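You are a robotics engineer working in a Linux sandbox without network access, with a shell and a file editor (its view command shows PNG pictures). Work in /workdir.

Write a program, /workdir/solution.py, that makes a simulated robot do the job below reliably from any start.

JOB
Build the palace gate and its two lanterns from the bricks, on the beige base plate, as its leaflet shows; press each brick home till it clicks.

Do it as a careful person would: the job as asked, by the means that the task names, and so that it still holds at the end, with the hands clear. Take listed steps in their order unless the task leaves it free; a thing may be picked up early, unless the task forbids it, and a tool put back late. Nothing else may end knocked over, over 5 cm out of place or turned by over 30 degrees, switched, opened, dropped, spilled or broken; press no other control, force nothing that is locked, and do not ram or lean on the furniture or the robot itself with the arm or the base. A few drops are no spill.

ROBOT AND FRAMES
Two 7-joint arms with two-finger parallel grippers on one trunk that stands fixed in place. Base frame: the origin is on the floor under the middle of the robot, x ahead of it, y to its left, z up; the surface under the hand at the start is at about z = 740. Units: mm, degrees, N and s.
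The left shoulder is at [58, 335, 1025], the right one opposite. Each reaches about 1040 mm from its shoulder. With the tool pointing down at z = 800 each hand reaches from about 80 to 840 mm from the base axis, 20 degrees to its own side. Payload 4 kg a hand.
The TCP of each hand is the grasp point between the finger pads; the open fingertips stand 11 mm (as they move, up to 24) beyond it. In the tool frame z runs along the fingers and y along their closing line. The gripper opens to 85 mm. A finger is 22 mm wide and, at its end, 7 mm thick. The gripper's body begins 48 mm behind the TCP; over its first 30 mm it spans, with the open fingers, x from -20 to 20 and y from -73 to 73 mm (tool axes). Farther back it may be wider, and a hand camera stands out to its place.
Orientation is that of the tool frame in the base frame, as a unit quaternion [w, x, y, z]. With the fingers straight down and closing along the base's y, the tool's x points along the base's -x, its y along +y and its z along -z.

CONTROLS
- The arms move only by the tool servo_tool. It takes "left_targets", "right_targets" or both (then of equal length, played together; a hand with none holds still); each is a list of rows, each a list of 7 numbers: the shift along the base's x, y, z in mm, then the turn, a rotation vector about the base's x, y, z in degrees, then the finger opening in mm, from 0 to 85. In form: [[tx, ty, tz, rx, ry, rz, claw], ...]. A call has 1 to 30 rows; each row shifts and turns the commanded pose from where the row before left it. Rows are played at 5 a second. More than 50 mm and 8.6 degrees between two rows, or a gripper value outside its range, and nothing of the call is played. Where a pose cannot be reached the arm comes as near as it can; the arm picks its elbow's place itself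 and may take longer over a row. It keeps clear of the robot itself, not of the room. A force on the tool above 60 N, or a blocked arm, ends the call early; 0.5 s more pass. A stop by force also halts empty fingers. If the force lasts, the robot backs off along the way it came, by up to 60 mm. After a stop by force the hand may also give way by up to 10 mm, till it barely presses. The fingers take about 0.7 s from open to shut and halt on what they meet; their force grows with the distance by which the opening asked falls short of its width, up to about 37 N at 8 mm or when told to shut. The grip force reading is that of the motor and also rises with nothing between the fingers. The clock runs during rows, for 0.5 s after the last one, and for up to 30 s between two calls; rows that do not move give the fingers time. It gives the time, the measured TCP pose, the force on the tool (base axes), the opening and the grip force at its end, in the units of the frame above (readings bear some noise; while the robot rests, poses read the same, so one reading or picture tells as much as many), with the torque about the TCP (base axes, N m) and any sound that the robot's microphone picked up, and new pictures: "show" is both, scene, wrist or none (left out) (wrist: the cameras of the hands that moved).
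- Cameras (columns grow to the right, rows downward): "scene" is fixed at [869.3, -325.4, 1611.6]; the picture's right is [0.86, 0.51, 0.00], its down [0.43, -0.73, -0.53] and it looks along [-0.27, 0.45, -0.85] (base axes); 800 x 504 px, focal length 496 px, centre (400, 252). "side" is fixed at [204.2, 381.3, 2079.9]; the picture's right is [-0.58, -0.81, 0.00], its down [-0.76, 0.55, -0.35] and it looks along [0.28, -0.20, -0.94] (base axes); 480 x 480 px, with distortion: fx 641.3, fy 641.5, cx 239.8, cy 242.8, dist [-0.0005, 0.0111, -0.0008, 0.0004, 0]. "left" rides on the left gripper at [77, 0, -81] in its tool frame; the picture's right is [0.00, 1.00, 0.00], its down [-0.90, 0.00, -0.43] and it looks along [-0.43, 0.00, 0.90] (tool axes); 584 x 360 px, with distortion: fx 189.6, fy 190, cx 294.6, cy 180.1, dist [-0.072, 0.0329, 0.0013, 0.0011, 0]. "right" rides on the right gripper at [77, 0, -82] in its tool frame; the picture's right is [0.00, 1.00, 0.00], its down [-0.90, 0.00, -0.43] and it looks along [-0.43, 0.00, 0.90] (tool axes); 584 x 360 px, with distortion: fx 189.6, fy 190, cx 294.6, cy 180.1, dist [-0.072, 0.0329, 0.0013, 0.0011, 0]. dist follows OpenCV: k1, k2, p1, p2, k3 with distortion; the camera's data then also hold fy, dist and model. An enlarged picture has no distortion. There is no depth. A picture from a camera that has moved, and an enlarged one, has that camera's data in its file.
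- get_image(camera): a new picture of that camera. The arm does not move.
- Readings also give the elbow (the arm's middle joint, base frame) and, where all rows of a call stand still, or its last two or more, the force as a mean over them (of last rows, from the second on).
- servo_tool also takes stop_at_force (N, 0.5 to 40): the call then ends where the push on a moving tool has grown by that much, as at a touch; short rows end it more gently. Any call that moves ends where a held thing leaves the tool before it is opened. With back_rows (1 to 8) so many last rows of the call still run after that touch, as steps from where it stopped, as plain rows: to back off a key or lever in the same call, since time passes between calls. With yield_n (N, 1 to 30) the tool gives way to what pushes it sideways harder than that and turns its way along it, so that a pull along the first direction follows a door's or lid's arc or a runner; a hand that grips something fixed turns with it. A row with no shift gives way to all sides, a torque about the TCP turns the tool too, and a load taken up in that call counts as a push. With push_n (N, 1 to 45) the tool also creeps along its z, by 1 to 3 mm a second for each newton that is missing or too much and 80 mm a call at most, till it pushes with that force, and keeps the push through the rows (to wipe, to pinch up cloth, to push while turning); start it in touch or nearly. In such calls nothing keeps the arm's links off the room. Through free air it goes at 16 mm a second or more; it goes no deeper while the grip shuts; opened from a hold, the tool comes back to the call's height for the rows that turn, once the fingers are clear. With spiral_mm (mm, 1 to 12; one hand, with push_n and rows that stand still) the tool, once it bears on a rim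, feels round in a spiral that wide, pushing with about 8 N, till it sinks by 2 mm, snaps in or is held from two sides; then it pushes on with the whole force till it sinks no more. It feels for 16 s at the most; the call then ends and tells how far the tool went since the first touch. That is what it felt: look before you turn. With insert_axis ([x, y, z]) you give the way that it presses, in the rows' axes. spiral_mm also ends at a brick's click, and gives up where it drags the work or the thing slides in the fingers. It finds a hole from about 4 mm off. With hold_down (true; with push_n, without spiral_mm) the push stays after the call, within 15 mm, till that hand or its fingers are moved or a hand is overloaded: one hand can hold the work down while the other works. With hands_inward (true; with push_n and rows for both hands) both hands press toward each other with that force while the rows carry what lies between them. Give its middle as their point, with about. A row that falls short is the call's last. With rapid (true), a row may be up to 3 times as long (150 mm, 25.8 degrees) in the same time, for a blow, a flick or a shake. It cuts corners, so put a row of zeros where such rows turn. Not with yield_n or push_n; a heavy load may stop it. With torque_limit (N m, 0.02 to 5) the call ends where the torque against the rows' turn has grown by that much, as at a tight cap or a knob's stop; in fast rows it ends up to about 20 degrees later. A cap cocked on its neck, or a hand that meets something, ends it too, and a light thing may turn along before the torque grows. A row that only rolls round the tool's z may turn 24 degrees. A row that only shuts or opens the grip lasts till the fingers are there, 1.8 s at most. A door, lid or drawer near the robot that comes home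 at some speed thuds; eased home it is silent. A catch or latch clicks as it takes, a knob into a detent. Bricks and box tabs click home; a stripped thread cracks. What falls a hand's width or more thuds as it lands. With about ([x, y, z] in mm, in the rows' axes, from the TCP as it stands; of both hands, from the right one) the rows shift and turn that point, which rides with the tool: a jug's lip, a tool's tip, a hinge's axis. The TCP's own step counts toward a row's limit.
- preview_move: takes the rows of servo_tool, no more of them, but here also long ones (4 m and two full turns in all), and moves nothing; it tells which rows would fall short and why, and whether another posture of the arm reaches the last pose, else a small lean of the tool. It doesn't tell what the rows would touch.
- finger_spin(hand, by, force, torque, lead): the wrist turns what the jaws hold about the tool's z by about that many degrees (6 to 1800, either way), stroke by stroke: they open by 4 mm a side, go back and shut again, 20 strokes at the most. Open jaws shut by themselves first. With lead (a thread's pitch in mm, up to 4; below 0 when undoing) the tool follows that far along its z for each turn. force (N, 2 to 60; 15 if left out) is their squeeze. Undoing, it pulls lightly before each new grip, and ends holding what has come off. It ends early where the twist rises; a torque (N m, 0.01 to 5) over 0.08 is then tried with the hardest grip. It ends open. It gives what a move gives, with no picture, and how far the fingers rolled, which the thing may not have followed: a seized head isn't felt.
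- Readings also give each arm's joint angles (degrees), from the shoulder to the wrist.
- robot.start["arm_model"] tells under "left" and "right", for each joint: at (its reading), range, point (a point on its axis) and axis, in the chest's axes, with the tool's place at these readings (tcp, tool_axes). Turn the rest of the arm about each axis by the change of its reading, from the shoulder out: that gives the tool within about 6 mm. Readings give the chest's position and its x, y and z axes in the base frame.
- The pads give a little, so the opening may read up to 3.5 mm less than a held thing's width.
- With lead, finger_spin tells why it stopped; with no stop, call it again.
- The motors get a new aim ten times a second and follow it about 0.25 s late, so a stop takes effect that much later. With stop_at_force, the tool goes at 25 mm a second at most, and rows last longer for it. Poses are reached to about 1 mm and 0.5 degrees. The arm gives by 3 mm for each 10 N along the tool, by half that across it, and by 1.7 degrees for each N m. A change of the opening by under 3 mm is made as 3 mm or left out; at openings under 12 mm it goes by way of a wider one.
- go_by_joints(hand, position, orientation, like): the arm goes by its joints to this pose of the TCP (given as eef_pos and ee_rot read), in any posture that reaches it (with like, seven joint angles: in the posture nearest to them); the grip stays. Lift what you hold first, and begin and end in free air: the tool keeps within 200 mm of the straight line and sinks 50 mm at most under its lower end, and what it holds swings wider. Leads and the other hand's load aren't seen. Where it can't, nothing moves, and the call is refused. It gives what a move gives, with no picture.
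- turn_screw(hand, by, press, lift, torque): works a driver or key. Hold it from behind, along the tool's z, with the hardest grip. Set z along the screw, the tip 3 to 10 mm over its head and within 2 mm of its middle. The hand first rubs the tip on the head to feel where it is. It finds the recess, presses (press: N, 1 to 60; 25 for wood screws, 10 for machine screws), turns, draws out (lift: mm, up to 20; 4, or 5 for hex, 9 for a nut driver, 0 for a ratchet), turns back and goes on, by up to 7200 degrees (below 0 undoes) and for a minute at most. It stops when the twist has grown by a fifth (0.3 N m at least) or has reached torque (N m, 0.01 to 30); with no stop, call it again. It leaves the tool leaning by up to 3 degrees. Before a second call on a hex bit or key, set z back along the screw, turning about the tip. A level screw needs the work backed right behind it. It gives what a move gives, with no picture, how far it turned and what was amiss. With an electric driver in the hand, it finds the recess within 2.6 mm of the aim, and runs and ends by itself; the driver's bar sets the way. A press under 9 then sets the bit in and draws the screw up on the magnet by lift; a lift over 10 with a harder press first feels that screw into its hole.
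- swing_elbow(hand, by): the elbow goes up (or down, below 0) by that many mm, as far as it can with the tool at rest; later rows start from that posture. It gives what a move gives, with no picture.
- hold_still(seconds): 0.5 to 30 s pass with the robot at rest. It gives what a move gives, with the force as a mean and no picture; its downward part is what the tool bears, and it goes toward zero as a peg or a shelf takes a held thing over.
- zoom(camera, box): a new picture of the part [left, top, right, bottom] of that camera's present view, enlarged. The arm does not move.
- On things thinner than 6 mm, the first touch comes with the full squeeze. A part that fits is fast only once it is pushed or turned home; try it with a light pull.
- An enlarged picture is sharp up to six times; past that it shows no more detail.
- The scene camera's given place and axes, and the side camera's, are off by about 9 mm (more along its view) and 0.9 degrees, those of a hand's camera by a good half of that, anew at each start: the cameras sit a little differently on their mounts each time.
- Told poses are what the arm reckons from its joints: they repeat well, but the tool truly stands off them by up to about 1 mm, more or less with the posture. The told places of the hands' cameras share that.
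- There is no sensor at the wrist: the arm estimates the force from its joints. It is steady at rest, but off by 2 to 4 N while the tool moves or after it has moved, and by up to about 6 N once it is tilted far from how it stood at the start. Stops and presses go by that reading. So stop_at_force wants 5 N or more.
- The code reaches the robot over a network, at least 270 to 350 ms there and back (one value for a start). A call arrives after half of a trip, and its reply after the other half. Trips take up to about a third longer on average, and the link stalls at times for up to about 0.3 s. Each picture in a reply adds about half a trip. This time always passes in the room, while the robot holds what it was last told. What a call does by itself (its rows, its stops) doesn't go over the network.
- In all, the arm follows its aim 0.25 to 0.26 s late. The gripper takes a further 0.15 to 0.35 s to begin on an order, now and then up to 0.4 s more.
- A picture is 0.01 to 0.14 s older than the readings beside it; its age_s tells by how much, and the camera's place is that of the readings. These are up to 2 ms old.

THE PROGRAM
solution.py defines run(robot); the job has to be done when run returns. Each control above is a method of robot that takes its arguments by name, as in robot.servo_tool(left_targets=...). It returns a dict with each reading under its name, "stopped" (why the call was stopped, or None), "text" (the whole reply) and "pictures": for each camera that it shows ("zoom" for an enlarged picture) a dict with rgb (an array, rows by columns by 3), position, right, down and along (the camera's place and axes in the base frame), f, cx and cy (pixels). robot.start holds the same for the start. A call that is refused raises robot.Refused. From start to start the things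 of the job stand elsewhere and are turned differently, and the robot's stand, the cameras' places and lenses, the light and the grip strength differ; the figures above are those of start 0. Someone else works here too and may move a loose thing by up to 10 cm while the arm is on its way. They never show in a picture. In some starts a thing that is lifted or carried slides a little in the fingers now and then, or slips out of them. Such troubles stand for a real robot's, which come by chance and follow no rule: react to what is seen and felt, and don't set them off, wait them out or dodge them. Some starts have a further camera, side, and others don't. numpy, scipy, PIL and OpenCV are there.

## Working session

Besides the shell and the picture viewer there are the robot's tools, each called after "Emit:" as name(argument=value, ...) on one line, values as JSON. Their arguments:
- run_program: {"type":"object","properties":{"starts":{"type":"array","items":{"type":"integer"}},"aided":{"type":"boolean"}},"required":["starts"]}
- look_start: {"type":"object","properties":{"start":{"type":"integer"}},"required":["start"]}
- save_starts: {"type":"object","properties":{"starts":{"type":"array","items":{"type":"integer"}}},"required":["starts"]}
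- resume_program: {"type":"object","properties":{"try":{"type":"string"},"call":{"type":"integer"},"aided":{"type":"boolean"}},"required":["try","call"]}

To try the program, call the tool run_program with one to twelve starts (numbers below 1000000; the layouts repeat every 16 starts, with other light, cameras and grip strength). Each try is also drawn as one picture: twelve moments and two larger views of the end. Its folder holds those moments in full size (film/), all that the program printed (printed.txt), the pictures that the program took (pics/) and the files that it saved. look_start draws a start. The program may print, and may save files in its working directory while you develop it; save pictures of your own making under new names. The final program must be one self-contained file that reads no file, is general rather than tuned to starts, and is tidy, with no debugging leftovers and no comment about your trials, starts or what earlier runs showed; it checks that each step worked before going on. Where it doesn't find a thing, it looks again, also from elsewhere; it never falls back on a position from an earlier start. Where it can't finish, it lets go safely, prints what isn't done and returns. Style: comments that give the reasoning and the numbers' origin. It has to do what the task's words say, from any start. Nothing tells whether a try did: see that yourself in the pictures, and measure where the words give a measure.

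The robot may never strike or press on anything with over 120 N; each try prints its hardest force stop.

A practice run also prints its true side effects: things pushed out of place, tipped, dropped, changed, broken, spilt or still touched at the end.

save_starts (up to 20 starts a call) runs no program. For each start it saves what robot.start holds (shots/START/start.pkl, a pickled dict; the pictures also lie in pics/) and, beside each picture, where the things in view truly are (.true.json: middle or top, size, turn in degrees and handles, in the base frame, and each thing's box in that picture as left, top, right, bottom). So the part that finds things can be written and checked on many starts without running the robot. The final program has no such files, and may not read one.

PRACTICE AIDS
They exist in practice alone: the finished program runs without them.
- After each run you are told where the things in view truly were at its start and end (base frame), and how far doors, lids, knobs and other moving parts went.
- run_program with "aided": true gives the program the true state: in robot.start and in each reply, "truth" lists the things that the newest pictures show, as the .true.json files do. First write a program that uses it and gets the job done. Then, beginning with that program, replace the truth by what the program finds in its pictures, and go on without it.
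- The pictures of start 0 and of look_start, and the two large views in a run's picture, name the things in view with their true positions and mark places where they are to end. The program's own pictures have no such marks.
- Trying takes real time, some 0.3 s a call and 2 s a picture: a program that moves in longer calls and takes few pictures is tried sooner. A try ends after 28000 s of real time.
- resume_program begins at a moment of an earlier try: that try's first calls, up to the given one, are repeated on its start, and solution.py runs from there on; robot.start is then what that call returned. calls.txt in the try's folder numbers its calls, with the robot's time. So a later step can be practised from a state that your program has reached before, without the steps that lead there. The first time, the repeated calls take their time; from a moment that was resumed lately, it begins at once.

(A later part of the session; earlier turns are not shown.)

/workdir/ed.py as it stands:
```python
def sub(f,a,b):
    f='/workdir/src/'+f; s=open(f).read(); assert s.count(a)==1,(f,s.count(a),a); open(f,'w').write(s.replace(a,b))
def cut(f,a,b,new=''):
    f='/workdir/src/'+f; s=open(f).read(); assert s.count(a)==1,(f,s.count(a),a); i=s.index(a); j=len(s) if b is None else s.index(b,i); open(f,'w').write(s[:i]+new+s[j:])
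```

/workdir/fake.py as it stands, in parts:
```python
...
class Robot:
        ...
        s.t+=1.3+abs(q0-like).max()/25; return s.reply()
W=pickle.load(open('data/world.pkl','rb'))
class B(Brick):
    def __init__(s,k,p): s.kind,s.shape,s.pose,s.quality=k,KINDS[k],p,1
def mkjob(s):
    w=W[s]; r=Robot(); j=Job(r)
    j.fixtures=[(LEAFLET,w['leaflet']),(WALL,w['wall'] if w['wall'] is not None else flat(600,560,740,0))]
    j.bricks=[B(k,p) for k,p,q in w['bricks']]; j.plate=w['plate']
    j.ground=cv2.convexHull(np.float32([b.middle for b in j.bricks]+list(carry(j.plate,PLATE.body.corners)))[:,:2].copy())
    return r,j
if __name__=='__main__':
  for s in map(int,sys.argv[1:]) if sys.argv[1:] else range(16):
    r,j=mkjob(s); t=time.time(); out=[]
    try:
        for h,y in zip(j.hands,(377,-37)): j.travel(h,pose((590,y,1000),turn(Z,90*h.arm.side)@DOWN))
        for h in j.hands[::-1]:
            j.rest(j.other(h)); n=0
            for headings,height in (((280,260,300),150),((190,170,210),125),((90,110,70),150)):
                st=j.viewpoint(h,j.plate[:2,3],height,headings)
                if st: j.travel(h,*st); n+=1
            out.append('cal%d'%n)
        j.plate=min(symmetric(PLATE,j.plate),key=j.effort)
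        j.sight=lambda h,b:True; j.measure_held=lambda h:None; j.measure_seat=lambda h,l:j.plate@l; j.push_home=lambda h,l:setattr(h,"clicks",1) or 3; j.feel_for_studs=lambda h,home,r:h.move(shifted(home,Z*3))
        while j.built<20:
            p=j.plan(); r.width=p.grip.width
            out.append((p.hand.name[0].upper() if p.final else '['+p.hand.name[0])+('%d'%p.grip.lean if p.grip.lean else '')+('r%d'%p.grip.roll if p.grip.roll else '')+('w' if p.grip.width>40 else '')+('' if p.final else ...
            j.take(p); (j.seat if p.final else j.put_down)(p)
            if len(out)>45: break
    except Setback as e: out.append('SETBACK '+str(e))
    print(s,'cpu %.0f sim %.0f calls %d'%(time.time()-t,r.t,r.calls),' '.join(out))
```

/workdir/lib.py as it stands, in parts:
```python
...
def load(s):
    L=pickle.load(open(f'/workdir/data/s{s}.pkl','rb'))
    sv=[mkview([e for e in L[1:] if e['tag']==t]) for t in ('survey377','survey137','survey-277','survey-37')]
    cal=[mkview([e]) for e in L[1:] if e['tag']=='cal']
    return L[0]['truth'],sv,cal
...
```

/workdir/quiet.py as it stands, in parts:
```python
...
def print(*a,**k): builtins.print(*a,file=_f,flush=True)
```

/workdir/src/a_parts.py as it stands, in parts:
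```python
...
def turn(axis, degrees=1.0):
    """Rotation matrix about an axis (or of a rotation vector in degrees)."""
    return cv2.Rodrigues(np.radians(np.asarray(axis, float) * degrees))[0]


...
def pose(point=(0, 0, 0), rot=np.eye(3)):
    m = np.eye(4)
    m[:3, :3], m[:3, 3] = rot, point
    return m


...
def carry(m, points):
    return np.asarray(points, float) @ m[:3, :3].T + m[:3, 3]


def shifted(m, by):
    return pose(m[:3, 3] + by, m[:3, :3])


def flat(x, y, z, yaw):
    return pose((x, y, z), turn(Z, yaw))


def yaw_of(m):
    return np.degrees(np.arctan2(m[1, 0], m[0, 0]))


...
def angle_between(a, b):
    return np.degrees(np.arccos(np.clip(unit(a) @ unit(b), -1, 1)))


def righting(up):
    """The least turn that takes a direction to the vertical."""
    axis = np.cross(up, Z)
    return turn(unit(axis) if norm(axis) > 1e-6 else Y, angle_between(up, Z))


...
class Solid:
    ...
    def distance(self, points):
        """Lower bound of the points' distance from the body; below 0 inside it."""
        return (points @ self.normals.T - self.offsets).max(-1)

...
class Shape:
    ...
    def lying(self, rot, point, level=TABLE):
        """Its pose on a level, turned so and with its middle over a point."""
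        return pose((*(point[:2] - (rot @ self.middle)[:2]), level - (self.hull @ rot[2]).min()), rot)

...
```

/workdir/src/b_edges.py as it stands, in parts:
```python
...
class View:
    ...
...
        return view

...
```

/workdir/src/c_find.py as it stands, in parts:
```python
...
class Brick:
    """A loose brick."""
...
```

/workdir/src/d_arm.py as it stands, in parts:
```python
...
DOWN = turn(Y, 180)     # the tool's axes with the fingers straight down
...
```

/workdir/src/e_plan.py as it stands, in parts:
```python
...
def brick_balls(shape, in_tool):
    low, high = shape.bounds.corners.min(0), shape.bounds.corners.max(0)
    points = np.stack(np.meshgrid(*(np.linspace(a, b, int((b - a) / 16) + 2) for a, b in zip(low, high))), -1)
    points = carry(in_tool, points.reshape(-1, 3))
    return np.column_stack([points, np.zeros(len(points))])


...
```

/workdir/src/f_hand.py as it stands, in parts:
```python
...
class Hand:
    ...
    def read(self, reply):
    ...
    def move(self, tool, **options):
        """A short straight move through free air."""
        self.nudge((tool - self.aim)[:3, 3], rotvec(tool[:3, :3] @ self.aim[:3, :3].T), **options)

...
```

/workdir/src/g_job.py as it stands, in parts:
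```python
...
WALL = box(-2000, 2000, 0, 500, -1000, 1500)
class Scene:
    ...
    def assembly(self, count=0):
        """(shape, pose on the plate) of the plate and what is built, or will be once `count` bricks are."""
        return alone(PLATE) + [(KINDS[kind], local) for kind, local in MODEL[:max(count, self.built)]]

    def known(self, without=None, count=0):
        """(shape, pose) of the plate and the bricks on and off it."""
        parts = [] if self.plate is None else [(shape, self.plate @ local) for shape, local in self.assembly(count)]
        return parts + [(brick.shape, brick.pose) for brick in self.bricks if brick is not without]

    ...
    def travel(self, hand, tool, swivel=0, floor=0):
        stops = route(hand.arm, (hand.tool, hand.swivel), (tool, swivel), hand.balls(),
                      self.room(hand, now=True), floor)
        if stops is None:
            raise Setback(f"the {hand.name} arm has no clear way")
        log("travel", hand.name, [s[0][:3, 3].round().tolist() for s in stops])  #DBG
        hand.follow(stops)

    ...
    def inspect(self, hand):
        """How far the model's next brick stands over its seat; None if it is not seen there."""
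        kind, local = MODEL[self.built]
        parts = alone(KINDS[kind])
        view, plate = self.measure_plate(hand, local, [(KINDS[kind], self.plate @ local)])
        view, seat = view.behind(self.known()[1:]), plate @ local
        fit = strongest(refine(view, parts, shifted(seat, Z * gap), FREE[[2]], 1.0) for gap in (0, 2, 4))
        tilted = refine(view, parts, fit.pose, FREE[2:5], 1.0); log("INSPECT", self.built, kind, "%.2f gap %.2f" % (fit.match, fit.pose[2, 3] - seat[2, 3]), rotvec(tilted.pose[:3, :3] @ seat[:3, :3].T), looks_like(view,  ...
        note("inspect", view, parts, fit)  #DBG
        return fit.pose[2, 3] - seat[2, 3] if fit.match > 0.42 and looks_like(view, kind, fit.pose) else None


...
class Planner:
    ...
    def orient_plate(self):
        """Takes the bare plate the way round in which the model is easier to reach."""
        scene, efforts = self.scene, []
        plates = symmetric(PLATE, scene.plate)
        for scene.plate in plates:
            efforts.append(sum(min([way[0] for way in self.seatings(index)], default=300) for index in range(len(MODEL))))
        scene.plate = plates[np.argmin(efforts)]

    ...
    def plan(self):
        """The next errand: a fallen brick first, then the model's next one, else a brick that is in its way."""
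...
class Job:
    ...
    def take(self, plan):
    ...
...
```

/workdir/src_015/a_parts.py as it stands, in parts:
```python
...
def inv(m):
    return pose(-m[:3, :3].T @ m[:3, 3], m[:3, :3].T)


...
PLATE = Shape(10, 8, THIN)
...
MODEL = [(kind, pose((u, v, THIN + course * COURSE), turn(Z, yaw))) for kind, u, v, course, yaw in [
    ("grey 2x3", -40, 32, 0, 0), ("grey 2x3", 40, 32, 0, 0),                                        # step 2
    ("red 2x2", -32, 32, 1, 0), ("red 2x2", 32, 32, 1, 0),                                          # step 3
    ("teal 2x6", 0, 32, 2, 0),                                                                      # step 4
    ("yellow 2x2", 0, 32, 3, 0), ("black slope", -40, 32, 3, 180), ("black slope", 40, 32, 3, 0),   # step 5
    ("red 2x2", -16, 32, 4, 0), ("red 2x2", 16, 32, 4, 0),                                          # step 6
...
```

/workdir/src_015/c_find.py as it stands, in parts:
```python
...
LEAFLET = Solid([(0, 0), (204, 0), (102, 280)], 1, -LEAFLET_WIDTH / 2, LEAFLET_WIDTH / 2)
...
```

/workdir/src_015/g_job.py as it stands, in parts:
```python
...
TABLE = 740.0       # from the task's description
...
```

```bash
# ------------------------------------------------------------------ the job

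class Job:
    def __init__(self, robot):
        self.scene = Scene(robot)
        self.planner = Planner(self.scene)
        self.origin = None      # where the plate lay at first

    def prepare(self):
        """Surveys the table, if need be from nearer and from farther."""
        for ahead in (590, 500, 660):
            try:
                self.scene.survey(ahead)
                break
            except Setback as setback:
                log("SETBACK", 0, setback)  #DBG
                failure = setback
        else:
            raise failure
        self.planner.orient_plate()
        self.origin = self.scene.plate[:3, 3]

    # -------------------------------------------------------------- taking a brick and setting it down

    def take(self, plan):
        scene, hand, brick, grip = self.scene, plan.hand, plan.brick, plan.grip
        scene.rest(scene.other(hand))
        room = scene.room(hand, brick)
        hand.set_opening(min(grip.opening, hand.asked))
        scene.travel(hand, shifted(brick.pose @ grip.tool, grip.lift(brick.pose)),
                     can_take(hand.arm, brick.pose, grip, room)[1])
        hand.set_opening(grip.opening)
        for _ in range(3):
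            scene.sight(hand, brick)
            if not can_take(hand.arm, brick.pose, grip, room, 1.0):
                raise Setback(f"the {brick.kind} needs another grip")
            tool, lift = brick.pose @ grip.tool, grip.lift(brick.pose)
            offset = norm((shifted(tool, lift) - hand.tool)[:3, 3])
            if offset > 1.5:
                hand.move(shifted(tool, lift))
            if offset < 5:
                break
        feel = grip.lowest < 2
        hand.move(shifted(tool, Z * 3 * feel), stop_at_force=10)
        if hand.tool[2, 3] > tool[2, 3] + 5:
            raise Setback("the fingers met something on the way down", brick.middle)
        if feel:
            # The arm's 1 mm of doubt is much on a 6.4 mm edge: feel for the table, then clear it.
            hand.nudge(-Z * 11, pace=0.8, stop_at_force=5)
            log("touch", hand.tool[2, 3] - tool[2, 3])  #DBG
            hand.move(shifted(hand.tool, Z * (tip_length(grip.width) - tip_length(grip.opening) + 1.0)))
        scene.bricks.remove(brick)
        hand.grasp(brick, grip)
        hand.nudge(lift, pace=10)
        if not hand.measure_held():
            raise Setback(f"the {brick.kind} is not seen in the fingers", brick.middle)

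    def put_down(self, plan):
        scene, hand, brick, goal = self.scene, plan.hand, plan.brick, plan.goal
        room = scene.room(hand)
        # A brick that sits oddly in the fingers is let go from the pose that was meant.
        found = can_take(hand.arm, goal, hand.grip, room, 1.0)
        scene.travel(hand, shifted(goal @ hand.grip.tool, hand.grip.lift(goal)), found[1] if found else 0)
        hand.measure_held()
        grip = hand.grip.holding(hand.in_tool)
        if not can_take(hand.arm, goal, grip, room, 1.0):
            grip = hand.grip
        hand.move(shifted(goal @ grip.tool, Z * 3), stop_at_force=10)
        if not hand.stopped:
            hand.nudge(-Z * 8, pace=1.0, stop_at_force=5)
        brick.pose = brick.shape.settled(hand.tool @ hand.in_tool)
        hand.let_go(grip.opening)
        scene.bricks.append(brick)
        hand.nudge(grip.lift(goal))

    # -------------------------------------------------------------- pressing a brick home

    def measure_home(self, hand, local):
        """The tool's pose with the held brick home; brick and seat are seen by the same camera from the same place."""
        if not hand.measure_held():
            raise Setback(f"the {hand.held.kind} is not seen in the fingers", hand.tool[:3, 3])
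        seat = self.scene.measure_plate(hand, local, hand.load())[1] @ local
        return flat(*seat[:3, 3], yaw_of(seat)) @ inv(hand.in_tool)

    def feel_for_studs(self, hand, home, radius):
        """Sets the brick on the studs with 3.5 N and circles, till it drops 1 mm onto their rounded rims.

        It has to be within about 0.5 mm for that. Once it is, it takes the light plate along, and leaves
        it a little toward where the circling ends: so that is the side on which the plate lay at first.
        """
        shape, rim = hand.held.shape, shifted(home, Z * STUD_HEIGHT)
        middle = carry(rim @ hand.in_tool, (0, 0, 0))
        twist = np.degrees(0.2 * radius / shape.half[0]) * (shape.half[0] > 20)
        back = self.origin - self.scene.plate[:3, 3]
        last = np.degrees(np.arctan2(back[1], back[0])) + 15
        aims = [rim, hand.leaning(rim, 3.5), hand.leaning(rim, 3.5)]
        for k, r in enumerate([*np.linspace(1.0, radius, 18), radius / 2, 0]):
            step = turn(Z, last + 55 * (k - 18)) @ X * r
            about = pose(middle + step, turn(Z, twist * np.sin(k * 1.7) * (r > 0))) @ pose(-middle)
            aims.append(hand.leaning(about @ rim, 3.5))
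        hand.through(aims)

    def press(self, hand, home, local):
        """Presses the held brick onto its studs as far as the grip allows."""
        scene = self.scene
        own = local[:3, 3]
        # A neighbour in the same course leaves 0.3 mm of room, so the brick passes its top 2 mm aside.
        aside = sum((unit(own - other[:3, 3]) for _, other in MODEL[:scene.built]
                     if abs(other[2, 3] - own[2]) < 1 and norm(own - other[:3, 3]) < 50), np.zeros(3))
        aside = scene.plate[:3, :3] @ aside * 2
        if norm((home - hand.tool)[:2, 3]) > 2 or aside.any():
            hand.move(shifted(home, Z * SEAT_HOVER + aside))
        hand.move(shifted(home, Z * 7.5 + aside), stop_at_force=10)
        if hand.stopped:
            raise Setback("the brick met something on the way down", home[:3, 3])
        clicks = hand.clicks
        for radius in (2.4, 2.8, 3.2, 3.6, 3.6):
            hand.move(shifted(home, Z * 7))
            self.feel_for_studs(hand, home, radius)
            first = home  #DBG
            home = self.measure_home(hand, local)
            miss = (hand.tool - home)[:3, 3]
            log("LANDED", scene.built, radius, "moved", (hand.tool - first)[:3, 3] @ hand.tool[:3, :3], "miss", miss @ hand.tool[:3, :3], rotvec(hand.tool[:3, :3] @ home[:3, :3].T))  #DBG
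            if norm(miss[:2]) < 1.5 and miss[2] < STUD_HEIGHT + 1.5:
                # The pads hold about as many newtons along them as the grip force reads.
                hand.push_down(min(0.85 * hand.squeeze, 32))
                log("PUSHED", scene.built, hand.held.kind, "clicks", hand.clicks - clicks, "grip", hand.squeeze)  #DBG
                if hand.clicks > clicks:
                    return
                home = self.measure_home(hand, local)
                miss = (hand.tool - home)[:3, 3]
                log("AFTER", miss @ hand.tool[:3, :3])  #DBG
            if norm(miss[:2]) < 1.5 and miss[2] < STUD_HEIGHT - 0.7:
                return
            hand.move(shifted(hand.tool, Z * 4))
        raise Setback(f"the {hand.held.kind} would not go onto its studs", home[:3, 3])

    def seat(self, plan):
        scene, hand = self.scene, plan.hand
        local, home = inv(scene.plate) @ plan.goal, None
        for _ in range(3):
            seat = scene.plate @ local
            found = can_seat(hand.arm, seat, hand.grip.holding(hand.in_tool), scene.room(hand), 0)
            if not found:
                raise Setback(f"the {plan.brick.kind} cannot be seated as it sits in the fingers")
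            hover = shifted(seat @ inv(hand.in_tool), Z * SEAT_HOVER)
            if home is not None and norm((hover - hand.tool)[:3, 3]) < 10:
                break
            scene.travel(hand, hover, found[1])
            home = self.measure_home(hand, local)
        clicks = hand.clicks
        try:
            self.press(hand, home, local)
        finally:
            # A brick that may have caught is never lifted: the plate would come along.
            if hand.held and (hand.tool @ hand.in_tool)[2, 3] < seat[2, 3] + STUD_HEIGHT + 2:
                hand.let_go(plan.grip.width + 10)
        hand.nudge(Z * SEAT_HOVER)
        self.finish(hand, hand.clicks > clicks)

    def press_on_top(self, hand, index):
        """From its hover, presses on a brick's studs with the shut fingertips; tells whether something clicked."""
        kind, local = MODEL[index]
        shape, hover, opening, clicks = KINDS[kind], hand.aim, hand.asked, hand.clicks
        axes = hover[:3, :3]
        hand.set_opening(0)
        for x in (-12,) if shape.form == "slope" else (0, -24, 24) if shape.half[0] > 30 else (0,):
            top = carry(self.scene.plate @ local, (x, 0, shape.height + 2 * STUD_HEIGHT))
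            tool = pose(top - axes[:, 2] * tip_length(0) + Z * 11 * abs(axes[2, 0]), axes)
            hand.move(shifted(tool, Z * 6))
            hand.nudge(-Z * 16, pace=1.5, stop_at_force=6)
            hand.push_down(42)
            log("ONTOP", index, x, hand.clicks - clicks)  #DBG
            hand.move(shifted(tool, Z * 10))
            if hand.clicks > clicks:
                break
        hand.move(hover)
        hand.set_opening(opening)
        return hand.clicks > clicks

    def finish(self, hand, clicked):
        """From its hover, checks the brick on the next seat, presses it again if need be and counts it as built."""
        scene = self.scene
        kind, local = MODEL[scene.built]
        gap = scene.inspect(hand)
        for _ in range(2):
            if gap is not None and (gap > 1.0 or not clicked):
                more = self.press_on_top(hand, scene.built)
                clicked, gap = clicked or more, scene.inspect(hand)
                if not more:
                    break
        # The studs begin to hold at a gap of 3 mm; a brick well below that is not taken off again.
        if not (clicked if gap is None else gap < 2.2):
            raise Setback(f"the {kind} is not home", carry(scene.plate, local[:3, 3]))
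        scene.built += 1

    def visit(self, index):
        """Brings an empty hand to the hover over a seat, and gives that hand."""
        scene = self.scene
        ways = self.planner.seatings(index)
        if not ways:
            raise Setback(f"the place of the {MODEL[index][0]} is out of reach")
        _, hand, grip = ways[0]
        seat = scene.plate @ MODEL[index][1]
        scene.rest(scene.other(hand))
        hand.set_opening(grip.width + 10)
        scene.travel(hand, shifted(seat @ grip.tool, Z * SEAT_HOVER), can_seat(hand.arm, seat, grip, scene.room(hand), 0)[1])
        return hand

    def make_fast(self):
        """Each brick clicks once, and a joint that springs open pops: if a click is owed, presses on all tops."""
        scene = self.scene
        places = np.array([local[:3, 3] for _, local in MODEL])
        for index, place in enumerate(places):
            on_top = not ((norm(places[:, :2] - place[:2]) < 70) & (places[:, 2] > place[2])).any()
            if on_top and sum(hand.clicks - hand.pops for hand in scene.hands) < len(MODEL):
                hand = self.visit(index)
                scene.measure_plate(hand, MODEL[index][1], [])
                self.press_on_top(hand, index)

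    # -------------------------------------------------------------- the whole of it

    def recover(self, setback):
        """Lifts the hands, finds out how things lie now and sets down what is held."""
        scene = self.scene
        for hand in scene.hands:
            hand.back_off()
        if setback.point is not None or scene.missing():
            scene.search(scene.plate[:3, 3] if setback.point is None else setback.point)
        for hand in scene.hands:
            if hand.held:
                self.put_down(self.planner.plan_aside(hand))
        # A brick that stands on the next seat may have caught there, so it is pressed before it is ever lifted.
        kind, local = MODEL[scene.built]
        seat = carry(scene.plate @ local, KINDS[kind].middle)
        for brick in scene.bricks:
            if brick.kind == kind and brick.up[2] > 0.98 and norm(brick.middle - seat) < 7:
                scene.bricks.remove(brick)
                try:
                    self.finish(self.visit(scene.built), False)
                except Setback:
                    scene.bricks.append(brick)
                return

    def build(self):
        scene, planner = self.scene, self.planner
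        setback = Setback("some bricks were not seen") if scene.missing() else None
        errands = 0
        while scene.built < len(MODEL):
            built = scene.built
            try:
                if setback:
                    self.recover(setback)
                    setback = None
                else:
                    plan = planner.plan()
                    log("PLAN", scene.built, plan.brick.kind, plan.brick.middle, plan.hand.name, "final" if plan.final else plan.goal[:2, 3], "up", plan.brick.up, "release", plan.grip.release, "down", (plan.brick.pose @ plan.grip.tool)[:3, 2], "w %.0f cost %.0f" % (plan.grip.width, plan.cost))  #DBG
                    errands += 1
                    self.take(plan)
                    (self.seat if plan.final else self.put_down)(plan)
            except Setback as new:
                log("SETBACK", scene.built, new)  #DBG
                setback = new
                planner.failures += 1
            if scene.built > built:
                planner.failures = errands = 0
            elif planner.failures > 12 or errands > 20:
                raise setback or Setback("moving the bricks about does not help")
        self.make_fast()

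    def clear_hands(self):
        """Sets down what is held and draws both arms in."""
        for hand in self.scene.hands * 2:       # one arm may be in the other's way the first time
            try:
                hand.back_off()
                if hand.held:
                    self.put_down(self.planner.plan_aside(hand))
                self.scene.rest(hand)
            except Setback as setback:
                log("SETBACK", self.scene.built, setback)  #DBG
                print(f"While clearing the hands: {setback}.")
                if hand.held:
                    hand.set_down_here()


def run(robot):
    job = Job(robot)
    try:
        job.prepare()
        job.build()
    except Setback as setback:
        log("GAVE UP", job.scene.built, setback)  #DBG
        left = ", ".join(kind for kind, _ in MODEL[job.scene.built:]) or "the last press on the tops"
        print(f"Not finished: {setback}. Still to do: {left}.")
    job.clear_hands()
    print(f"{job.scene.built} of {len(MODEL)} bricks are home.")
    log("END", job.scene.built, "clicks", [(h.clicks, h.pops) for h in job.scene.hands], "plate moved", job.scene.plate[:3, 3] - job.origin)  #DBG
E
cat > src/f_hand.py <<'E'


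# ------------------------------------------------------------------ moving and looking

class Setback(Exception):
    """A step did not work; the job looks round `point`, if there is one, and plans anew."""

    def __init__(self, what, point=None):
        super().__init__(what)
        self.point = point


class Hand:
    """One arm's readings, moves and camera."""

    def __init__(self, robot, name):
        self.robot, self.name = robot, name
        start = robot.start
        joints = start["arm_model"][name]["point"]
        self.arm = Arm(name, np.array(start["chest position"]) + (*joints[0][:2], joints[1][2]))
        # Drawn in and high in front of its shoulder, where the other arm has no business.
        self.rest_pose = pose((self.arm.shoulder[0] + 360, self.arm.shoulder[1], TABLE + 270), turn(Z, 180) @ DOWN)
        self.lens = start["pictures"][name]
        self.mount = np.eye(4)      # how the camera sits off its told pose
        self.clicks = self.pops = 0
        self.read(start)
        self.aim = self.tool        # where the commanded pose puts the tool in free air
        self.asked = min(self.opening, 85.0)
        self.held = None            # the brick in the fingers,
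        self.grip = None            # the grip that was meant for it,
        self.in_tool = None         # and its measured pose in the tool frame
        self.parked = False

    def read(self, reply):
        w, *xyz = reply[self.name + "_ee_rot"]
        self.tool = pose(reply[self.name + "_eef_pos"], Rotation.from_quat([*xyz, w]).as_matrix())
        self.opening, self.squeeze = reply[self.name + "_opening"], reply[self.name + "_grip_force"]
        self.swivel = self.arm.swivel(self.tool, np.array(reply[self.name + "_elbow"]))
        self.stopped = reply["stopped"]
        heard = str(reply.get("heard", ""))
        self.clicks += heard.count("click")
        self.pops += heard.count("pop")
        self.force = np.array(reply.get(self.name + "_mean force", reply[self.name + "_force"]), float)  #DBG
        log("   ", self.name[0], reply["time"], self.tool[:3, 3], "F", self.force, "T", reply[self.name + "_ft_torque"], "op", self.opening, reply[self.name + "_grip_force"], "sw %.0f" % self.swivel, {k: v for k, v in reply.items() if not k.startswith(("left", "right", "chest", "text", "pictures", "truth", "time", "arm_model")) and v} or "")  #DBG

    def load(self):
        """The held brick as a list of (shape, pose)."""
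        return [(self.held.shape, self.tool @ self.in_tool)] if self.held else []

    def balls(self):
        balls = hand_balls(self.opening)
        return np.vstack([balls, brick_balls(self.held.shape, self.in_tool)]) if self.held else balls

    def check_load(self):
        if self.held and self.opening < self.grip.width - 5:
            brick, self.held = self.held, None
            raise Setback(f"the {brick.kind} slipped out", carry(self.tool @ self.in_tool, brick.shape.middle))

    # -------------------------------------------------------------- moves

    def rows(self, rows, touching=False, **options):
        rows = [[float(value) for value in row] for row in rows]
        self.read(self.robot.servo_tool(**{self.name + "_targets": rows}, **options))
        for row in rows:
            self.aim = pose(self.aim[:3, 3] + row[:3], turn(row[3:6]) @ self.aim[:3, :3])
        # Each move ends about 0.3 mm off its aim at random, so a reading only draws the aim part of the way.
        miss = (self.tool - self.aim)[:3, 3]
        if self.stopped or not touching:
            share = 1.0 if self.stopped or norm(miss) > 2 else 0.3
            self.aim = pose(self.aim[:3, 3] + share * miss,
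                            turn(rotvec(self.tool[:3, :3] @ self.aim[:3, :3].T), share) @ self.aim[:3, :3])
        self.check_load()

    def nudge(self, shift, spin=(0, 0, 0), pace=15.0, **options):
        """Shifts and turns the commanded pose, by `pace` mm and 4 degrees a row at most."""
        shift, spin = np.array(shift, float), np.array(spin, float)
        count = int(np.clip(np.ceil(max(norm(shift) / pace, norm(spin) / 4)), 1, 30))
        self.parked = False
        self.rows([[*(shift / count), *(spin / count), self.asked]] * count, **options)

    def move(self, tool, **options):
        """A short straight move through free air."""
        self.nudge((tool - self.aim)[:3, 3], rotvec(tool[:3, :3] @ self.aim[:3, :3].T), **options)

    def through(self, aims):
        """Takes the commanded pose through these poses, one a row, while the tool may be held back by a touch."""
        steps = [[*(b - a)[:3, 3], *rotvec(b[:3, :3] @ a[:3, :3].T), self.asked]
                 for a, b in zip([self.aim, *aims], aims)]
        self.rows(steps + [[0] * 6 + [self.asked]] * 2, touching=True)

    def leaning(self, tool, push):
        """The aim that makes the tool, held at this pose, push straight down with so many newtons."""
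        shift, spin = self.arm.give(tool, self.swivel, Z * push)
        bent = max(1 - 3.5 / push, 0)       # friction in the joints bears the first 3.5 N
        return pose(tool[:3, 3] - shift * (bent, bent, 1), turn(-spin, bent) @ tool[:3, :3])

    def push_down(self, limit):
        """Pushes straight down, harder in steps of 6 N, till a brick clicks; then eases off."""
        top, clicks = self.tool[2, 3], self.clicks
        for push in np.linspace(12, limit, max(int((limit - 12) / 6 + 1.5), 2)):
            aim = self.leaning(self.tool, push)
            self.through([pose((aim[:3, 3] + self.aim[:3, 3]) / 2, aim[:3, :3]), aim])
            log("   P %.0f" % push, "%.1f" % (top - self.tool[2, 3]), self.force, self.clicks - clicks)  #DBG
            # A held brick that has not begun to sink at 22 N stands on the tops of the studs.
            if self.clicks > clicks or self.stopped or (self.held and push > 22 and top - self.tool[2, 3] < 0.3):
                break
        self.through([self.leaning(self.tool, 2)])

    def follow(self, stops, splits=2):
        """Goes through a route's stops by the joints, which also settles where the elbow is."""
        self.parked = False
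        for tool, swivel in stops:
            joints = self.arm.joints(tool, swivel)
            x, y, z, w = Rotation.from_matrix(tool[:3, :3]).as_quat()
            try:
                self.read(self.robot.go_by_joints(
                    hand=self.name, position=tool[:3, 3].tolist(), orientation=[float(v) for v in (w, x, y, z)],
                    like=np.clip(joints, -174, 174).tolist()))
            except self.robot.Refused as refusal:
                log("REFUSED", refusal)  #DBG
                if not splits:
                    raise Setback(f"the {self.name} arm refused a move ({refusal})") from None
                middle = self.arm.places((self.arm.joints(self.tool, self.swivel) + joints) / 2)[2][0]
                self.follow([(middle, (self.swivel + swivel) / 2), (tool, swivel)], splits - 1)
            self.aim = self.tool
            self.check_load()
            if self.stopped or norm(self.tool[:3, 3] - tool[:3, 3]) > 6:
                raise Setback(f"the {self.name} arm stopped on its way ({self.stopped})", self.tool[:3, 3])

    def back_off(self):
        """Lifts a low hand out from among the bricks."""
        if self.tool[2, 3] < TABLE + 210:
            self.move(within_reach(self.arm, shifted(self.tool, Z * 30)))

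    # -------------------------------------------------------------- the fingers

    def set_opening(self, opening):
        if abs(opening - self.asked) >= 3:
            self.asked = opening
            self.rows([[0] * 6 + [opening]])

    def grasp(self, brick, grip):
        self.set_opening(0)
        if abs(self.opening - grip.width) > 4:
            self.set_opening(grip.opening)
            raise Setback(f"the fingers did not close on the {brick.kind}", brick.middle)
        off = (inv(self.tool) @ brick.pose - inv(grip.tool))[:3, 3]
        self.held, self.grip, self.in_tool = brick, grip.holding(), shifted(grip.in_tool, off * (1, 0, 1))

    def let_go(self, opening):
        self.held = None
        self.set_opening(opening)

    def set_down_here(self):
        """Lowers what is held till it touches something, and lets go."""
        brick, opening = self.held, self.grip.opening
        self.held = None
        drop = carry(self.tool @ self.in_tool, brick.shape.hull)[:, 2].min() - TABLE
        self.nudge(-Z * (drop + 3), stop_at_force=6)
        self.set_opening(opening)
        self.back_off()

    # -------------------------------------------------------------- the camera

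    def look(self, boxes):
        """One view from enlargements of parts [left, top, right, bottom] of the camera's picture."""
        pictures = [self.robot.zoom(camera=self.name, box=[float(v) for v in part])["pictures"]["zoom"]
                    for part in boxes]
        axes = np.stack([pictures[0][key] for key in ("right", "down", "along")], 1)
        told = pose(pictures[0]["position"], Rotation.from_matrix(axes).as_matrix())
        view = View(*stitch(pictures), told @ self.mount, self.name)
        view.hiders = [(solid, self.tool) for solid in hand_solids(self.opening)]
        keep_view(view, self.tool, self.opening)  #DBG
        return view

    def look_at(self, points, most=5.0, least=1.25):
        """A view of the points, enlarged between `least` and `most` times."""
        lens = self.lens
        size = np.array(lens["rgb"].shape[1::-1], float)
        local = carry(inv(self.tool @ CAMERA @ self.mount), points)
        rays = local[:, :2] / np.maximum(local[:, 2:], 10)
        spread = np.minimum(np.sum(rays ** 2, 1), 2.5)[:, None]
        rays *= 1 + lens["dist"][0] * spread + lens["dist"][1] * spread ** 2
        pixels = np.clip(rays * lens["f"] + (lens["cx"], lens["cy"]), 0, size)
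        half = size / 2 * np.clip(((np.ptp(pixels, axis=0) + 6) / size).max(), 1 / most, 1 / least)
        middle = np.clip((pixels.min(0) + pixels.max(0)) / 2, half, size - half)
        return self.look([[*(middle - half), *(middle + half)]])

    def look_wide(self):
        """The table from under the camera out to the fingers, sharp enough to show studs from 340 mm."""
        return self.look([[u, v, u + 216, v + 133] for v in (0, 88) for u in (40, 186, 332)])

    def measure_held(self):
        """Measures where the brick sits in the fingers; False if it is not seen there."""
        (shape, place), = self.load()
        view, parts = self.look_at(carry(place, shape.hull * 1.15), most=4.0), alone(shape)
        # The pads let it slide and pitch between them, and a round brick roll too.
        ways = np.kron(np.eye(2), self.tool[:3, :3].T)
        slack = (3, 2, 3, 0.3, 3, 3 if shape.form == "round" else 0.5)
        middle = carry(place, shape.middle)
        guesses = [pose(middle + self.tool[:3, 2] * deeper, turn(self.tool[:3, 1], pitch)) @ pose(-middle) @ place
                   for deeper in (-4, 0, 4) for pitch in (-8, -4, 0, 4, 8)]
        fit = strongest(refine(view, parts, refine(view, parts, guess, ways, 2.0, slack).pose, ways, 0.7, slack)
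                        for guess in [place] + scan(view, parts, guesses, 9, 3, True))
        if len(shape.studs) > 4:
            fit = best_row(view, parts, fit, ways[[0, 2, 4]])
        log("held %.2f" % fit.match, (inv(self.tool) @ fit.pose)[:3, 3], "d", (inv(self.tool) @ fit.pose - self.in_tool)[:3, 3], rotvec((inv(self.tool) @ fit.pose)[:3, :3] @ self.in_tool[:3, :3].T))  #DBG
        note("held", view, parts, fit)  #DBG
        if fit.match < 0.38:
            self.rows([[0] * 6 + [self.asked]], touching=True)     # a new reading tells whether it has dropped
            return False
        self.in_tool = inv(self.tool) @ fit.pose
        return True
E
python3 - <<'E'
from ed import *
sub('a_parts.py','import copy\n','import copy\nfrom collections import Counter\n')
sub('a_parts.py','''        self.middle = Z * height / 2
''','''        self.middle, self.radius = Z * height / 2, np.hypot(a, b)
''')
import re
for f in ('c_find.py',):
    s=open('src/'+f).read(); s=s.replace('norm(np.array(shape.half))','shape.radius'); open('src/'+f,'w').write(s)
sub('b_edges.py','''    def __init__(self, rgb, f, centre, camera, hand=None, tool=None):
        self.rgb, self.f, self.centre, self.camera = rgb, f, np.asarray(centre, float), camera
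        self.hand, self.tool = hand, tool
''','''    def __init__(self, rgb, f, centre, camera, hand):
        self.rgb, self.f, self.centre, self.camera, self.hand = rgb, f, np.asarray(centre, float), camera, hand
''')
cut('b_edges.py','''        # The square root lifts''','''    @property
    def eye''','''        self.hiders = []    # (solid, pose) of what may stand in front of the parts
        # The square root lifts the faint edges of the black bricks to the level of the others.
        tone = cv2.GaussianBlur(np.sqrt(rgb.astype(np.float32) + 4), (0, 0), 0.7)
        gx, gy = (cv2.Sobel(tone, cv2.CV_32F, *d, scale=1 / 8) for d in ((1, 0), (0, 1)))
        # Most of a picture is bare table, so a low quantile of the gradient is its grain.
        grain = np.quantile(np.sqrt(np.mean(gx[::3, ::3] ** 2 + gy[::3, ::3] ** 2, 2)), 0.3)
        self.slopes = gx, gy, max(0.06, 4.5 * grain)    # along columns, along rows, and what counts as an edge

    def behind(self, parts):
        """The same view, with what these (shape, pose) parts hide left out."""
        view = copy.copy(self)
        view.hiders = self.hiders + [(shape.body, place) for shape, place in parts]
        return view

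''')
cut('b_edges.py','''
    def slopes(self):''','''

def edge_points''','')
for f in ('b_edges.py','c_find.py'):
    s=open('src/'+f).read(); s=s.replace('view.slopes()','view.slopes'); open('src/'+f,'w').write(s)
sub('c_find.py','''    low, high = {"black": (0, 1.0), "grey": (0.45, 1.35), "white": (0.85, 9)}[colour]
    return name == "plain" and low < light < high''','''    low, high = {"black": (0, 1.0), "grey": (0.45, 1.35), "white": (0.85, 9)}[colour]
    hollow = (view.eye - place[:3, 3]) @ place[:3, 2] < 0      # its shaded inside is in view
    return name == "plain" and low * (0.5 if hollow else 1) < light < high''')
sub('c_find.py','''def distinct(bricks):''','''def settle(view, shape, fit, known):
    """Frees a fit in all ways; but a brick that fits about as well flat on the bare table lies there."""
    parts = alone(shape)
    free = refine(view, parts, refine(view, parts, fit.pose, FREE).pose, FREE, 1.0)
    place = shape.settled(free.pose)
    point = view.on_level(view.project(carry(free.pose, shape.middle)), carry(place, shape.middle)[2])
    level = refine(view, parts, shape.lying(place[:3, :3], point))
    corners = carry(level.pose, shape.hull) + 2 * Z
    clear = all(other.body.distance(carry(inv(at), corners)).min() > -1.5 for other, at in known)
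    return level if clear and level.match > free.match - 0.08 else free


def distinct(bricks):''')
sub('c_find.py','''def mount_error(fits):''','''def fit_assembly(view, parts, guesses, radius):
    """The fit of the plate and the bricks on it; the camera may be a little off in height and tilt."""
    guess = (scan(view, parts, guesses, radius, 1, True) + guesses)[0]
    fit = best_row(view, parts, refine(view, parts, guess, FREE[[0, 1, 2, 5]], 2.0, (30, 30, 1, 30)))
    return refine(view, parts, fit.pose, FREE, 0.8, (30, 30, 1, 0.2, 0.2, 30))


def find_assembly(view, parts, last):
    """The same fit, near the plate's last pose or else wherever the picture is beige."""
    fit = fit_assembly(view, parts, spun(last, (-2, 0, 2)), 7)
    for x, y, yaw in beige_patches([view])[:1] if fit.match < 0.5 else ():
        fits = [fit_assembly(view, parts, spun(flat(x, y, TABLE, yaw + quarter), range(-6, 7, 2)), 24)
                for quarter in (0, 90, 180, 270)]
        fit = strongest([fit] + [other for other in fits if other.match > 0.5 and other.share > 0.4])
    return fit


def mount_error(fits):''')
sub('d_arm.py','''    def __init__(self, table, large=(), small=(), other_arm=None):
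        self.table, self.other_arm = table, other_arm
''','''    def __init__(self, large, small, other_arm):
        self.other_arm = other_arm
''')
sub('d_arm.py','default=table)','default=TABLE)')
sub('d_arm.py','''        if self.other_arm is not None:
            others, sizes = self.other_arm
            big = radii > 4
            squares = (np.sum(centres[big] ** 2, 1)[:, None] + np.sum(others ** 2, 1) - 2 * centres[big] @ others.T)
            wide = min(wide, (np.sqrt(np.abs(squares)) - radii[big, None] - sizes).min() - 15)
''','''        (others, sizes), big = self.other_arm, radii > 4
        squares = np.sum(centres[big] ** 2, 1)[:, None] + np.sum(others ** 2, 1) - 2 * centres[big] @ others.T
        wide = min(wide, (np.sqrt(np.abs(squares)) - radii[big, None] - sizes).min() - 15)
''')
sub('d_arm.py','.min() - self.table','.min() - TABLE')
sub('d_arm.py','''def route(arm, start, goal, hand, room):
    """Stops (tool pose, swivel) from one such pair to another, as low as is clear, or None.''','''def route(arm, start, goal, hand, room, floor):
    """Stops (tool pose, swivel) from one such pair to another, as low over `floor` as is clear, or None.''')
sub('d_arm.py','''    levels = sorted({*heights, *np.arange(min(heights) + 30, room.table + 330, 35)})''','''    levels = sorted({max(level, floor) for level in (*heights, *np.arange(min(heights) + 30, TABLE + 330, 35))})''')
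sub('e_plan.py','''def can_seat(arm, seat, grip, room):''','''def can_seat(arm, seat, grip, room, close=1.0):''')
sub('e_plan.py','hand_balls(grip.width + 8), room, 1.0)','hand_balls(grip.width + 8), room, close)')
E
sed -i 's/def keep_view(view,pictures,opening)/def keep_view(view,tool,opening)/; s/tool=view.tool/tool=tool/' dbg.py
sed -i "s/,e\['cam'\],toolpose(e\['state'\],e\['cam'\]))/,e['cam'])/; s/,e\['hand'\],e\['tool'\])/,e['hand']); v.tool=e['tool']/" lib.py; grep -n "View(" lib.py; cat t7.py
```

```text
12:    return View(rgb,f,c,campose(e['pic']),e['cam'])
36:    v=View(cv2.imdecode(np.frombuffer(e['png'],np.uint8),1),e['f'],e['centre'],e['camera'] if camera is None else camera,e['hand']); v.tool=e['tool']
from lib import *
import sys,collections
np.set_printoptions(precision=1,suppress=True,linewidth=150)
W={}
NAMES={'grey two-by-three':'grey 2x3','red two-by-two':'red 2x2','teal two-by-six':'teal 2x6','teal two-by-four':'teal 2x4','black two-by-three sloped':'black slope','yellow two-by-two':'yellow 2x2','yellow round':'yellow round','white round':'white round'}
NEED={'grey 2x3':2,'red 2x2':4,'teal 2x6':1,'teal 2x4':1,'black slope':4,'yellow 2x2':1,'yellow round':1,'white round':2,'orange 2x2':2,'black cap':2}
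for s in map(int,sys.argv[1:]) if sys.argv[1:] else range(16):
    T,sv,cal=load(s); t=time.time()
    pat=beige_patches(sv,740)
    fits=[find_bare_plate(v,740) for v in cal]; out=''
    for h in ('left','right'):
        E,pl,worst=mount_error([f for f in fits if f and f.view.hand==h],740); out+=' %.1f'%worst
        for v in sv:
            if v.hand==h: v.camera=v.camera@E
        W.setdefault(s,{})[h]=E
    t1=time.time(); lf=find_leaflet(sv,740,pl[:3,3])
    want=lambda p:PLATE.body.distance(carry(inv(pl),[*p[:2],743]))>8 and p[0]>270 and (lf is None or LEAFLET.distance(carry(inv(lf),[*p[:2],741]))>10)
    B=distinct([b for v in sv for b in find_bricks(v,740,want)])
    t2=time.time()
    wl,sc=find_wall(sv[:1],740,1,max(b.middle[1] for b in B)+20); wr,sr=find_wall(sv[2:3],740,-1,max(-b.middle[1] for b in B)+20)
    cnt=collections.Counter(b.kind for b in B); bad={k:cnt[k]-n for k,n in NEED.items() if cnt[k]!=n}
    err=[]
    for x in T[1:]:
        k=NAMES.get(x['name'][:-6]); 
        if k is None: continue
        b=min(B,key=lambda b:norm(b.middle[:2]-x['centre'][:2])+100*(b.kind!=k))
        if norm(b.middle[:2]-x['centre'][:2])>5: print('    ',k,x['centre'],x['yaw'],'got',b.kind,b.middle,round(yaw_of(b.pose)),'%.2f'%b.quality)
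        err.append((norm(b.middle[:2]-x['centre'][:2]),abs(wrap(yaw_of(b.pose)-x['yaw'],min(180,b.shape.symmetry)))))
    print(s,'patch',np.array(pat[0][:2])-T[0]['centre'][:2],len(pat),'cal',sum(f is not None for f in fits),out,'leaf',lf is not None and (lf[:2,3],round(yaw_of(lf))),'wall',wl is not None and (wl[1,3],round(yaw_of(wl))),'%.2f %.2f'%(sc,sr),bad,'q %.2f'%min(b.quality for b in B),'err',np.max(err,0),'t %.0f %.0f'%(t1-t,t2-t1))
    W[s].update(plate=pl,leaflet=lf,wall=wl,bricks=[(b.kind,b.pose,b.quality) for b in B])
if not sys.argv[1:]: pickle.dump(W,open('data/world.pkl','wb'))
```

```bash
cd /workdir && python3 - <<'E'
from ed import *
sub('g_job.py','''        view, seat = view.behind(self.known()[1:]), plate @ local
''','''        view, seat = view.behind([(shape, plate @ at) for shape, at in self.assembly()[1:]]), plate @ local
''')
sub('g_job.py','''        for scene.plate in plates:
            efforts''','''        for plate in plates:
            scene.plate = plate
            efforts''')
s=open('fake.py').read()
s=s[:s.index("W=pickle.load")]+'''W=pickle.load(open('data/world.pkl','rb'))
def mkjob(s):
    w=W[s]; r=Robot(); j=Job(r); c=j.scene
    c.fixtures=[(LEAFLET,w['leaflet']),(WALL,w['wall'] if w['wall'] is not None else flat(600,560,740,0))]
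    c.bricks=[Brick(k,flat(*p[:2,3],TABLE,yaw_of(p))) for k,p,q in w['bricks']]; c.plate=w['plate']
    c.ground=cv2.convexHull(np.float32([b.middle for b in c.bricks]+list(carry(c.plate,PLATE.body.corners)))[:,:2].copy())
    for h,y in zip(c.hands,(377,-37)): c.travel(h,pose((590,y,1000),turn(Z,90*h.arm.side)@DOWN))
    j.planner.orient_plate(); j.origin=c.plate[:3,3]
    c.sight=lambda h,b:True; c.measure_plate=lambda h,l,cv:(None,c.plate); c.inspect=lambda h:0
    j.feel_for_studs=lambda h,home,r:h.move(shifted(home,Z*3))
    for h in c.hands:
        h.measure_held=lambda:True; h.push_down=lambda l,h=h:setattr(h,"clicks",h.clicks+1)
    return r,j
def tumble(j,rng):
    c=j.scene; b=next(b for b in c.bricks if b.kind==MODEL[c.built][0]); sh=b.shape
    for _ in range(300):
        onplate=rng.random()<.3
        p=carry(c.plate,rng.uniform(-1,1,3)*(70,54,0)) if onplate else b.middle+(c.plate[:3,3]-b.middle)*rng.random()+rng.normal(0,50,3)
        rest=sh.rests[rng.integers(len(sh.rests))] if sh.form!='round' else sh.rests[rng.choice([0,1,3,-1])]
        if abs(rest[0])>.99 and sh.half[0]>30: continue
        P=sh.lying(turn(Z,rng.uniform(0,360))@righting(rest),p,TABLE+10.55*onplate)
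        pts=brick_balls(sh,P)[:,:3]
        if p[0]>350 and all(s.distance(carry(inv(q),pts+Z*.3)).min()>0 for s,q in [(s.bounds,q) for s,q in c.known(b)]+c.fixtures) and (onplate or PLATE.body.distance(carry(inv(c.plate),pts*(1,1,0)+Z*743)).min()>0): break
    b.pose=P; return '<%s %s%s %s>'%(b.kind.replace(' ',''),np.round(rest,1).tolist(),' P' if onplate else '',(carry(inv(c.plate),b.middle) if onplate else b.middle)[:2].round().tolist())
if __name__=='__main__':
  prob=float(sys.argv[1])
  for s in map(int,sys.argv[2:]) if sys.argv[2:] else range(16):
    t=time.time(); r,j=mkjob(s%16); c=j.scene; out=[]; rng=np.random.default_rng(s); seen=-1; worst=0
    try:
        while c.built<20:
            if seen<c.built and rng.random()<prob: out.append(tumble(j,rng))
            seen=c.built; t1=time.time()
            p=j.planner.plan(); r.width=p.grip.width; worst=max(worst,time.time()-t1)
            lean=angle_between((p.brick.pose@p.grip.tool)[:3,2],-Z)
            out.append((p.hand.name[0].upper() if p.final else '['+p.hand.name[0])+('%.0f'%lean if lean>1 else '')+('w' if p.grip.width>40 else 'z' if p.grip.width<28 else '')+('' if p.final else ('' if p.brick.kind==MODEL[c.built][0] else p.brick.kind)+']'))
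            j.take(p); (j.seat if p.final else j.put_down)(p)
            if len(out)>85: break
        j.clear_hands()
    except Setback as e: out.append('SETBACK '+str(e))
    print(s,'cpu %.0f/%.0f sim %.0f'%(time.time()-t,worst,r.t),' '.join(out),flush=True)
'''
open('fake.py','w').write(s)
E
(python3 fake.py 0 0 1 2 3 4 5 6 7 > o1.txt 2>&1) & python3 fake.py 0 8 9 10 11 12 13 14 15 > o2.txt 2>&1; wait; cat o1.txt o2.txt
```

```text
0 cpu 20/4 sim 551 R L L L L R R L L R L [l16w] R [l16w] L R L L L L5 L R
1 cpu 19/3 sim 618 L L15 L L10 L10 L10 L5 L15 L5 R10 L10 L5 [r8w] L15 R10 R [l8] R5 L [l16] R10 R R10
2 cpu 14/1 sim 485 R L L L L R R R R L L L R R10 L L10 L L5 R L10
3 cpu 20/1 sim 492 L [l13w] L L L L L L L L R L L L10 L L L5 L L15 L R
4 cpu 12/1 sim 503 L5 R L L L5 L L5 L L5 R5 L L5 L R10 L R L L L10 R
5 cpu 15/1 sim 474 L L L L L R5 R L L L5 L L5 L15 L L L L L R5 L10
6 cpu 16/1 sim 478 R L10 L L L R R L R R L L L R R10 L10 L L5 L L
7 cpu 13/1 sim 472 R5 L R R L5 R R5 R R L5 L10 L10 L15 R L5 R L5 L L5 SETBACK no loose black cap is in sight
8 cpu 18/2 sim 452 L L15 L L L L5 L L L L L L R L L L L L15 L L
9 cpu 24/6 sim 501 R L10 L L L R R R R R L L [l20] L L10 L5 L15 L L L R
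10 cpu 18/1 sim 488 R R R R L R R R R L L L L R R R5 L L5 L R
11 cpu 34/7 sim 603 R [l13] R R R L10 R R R R [l] R [l] R R [l] R R R L5 L L5 L R
12 cpu 16/2 sim 537 R [l8w] L L L L L L L L5 R5 L L R5 R5 R5 L5 R10 L15 R5 L5
13 cpu 17/1 sim 475 R L5 L L L R L L L R L L R5 L5 L L L L L R
14 cpu 14/1 sim 487 R L5 L L L L L L L R L L L R L L5 L L L R5
15 cpu 15/2 sim 489 L R R R L5 R R L L R L L15 L15 R L R10 L L R L15
```

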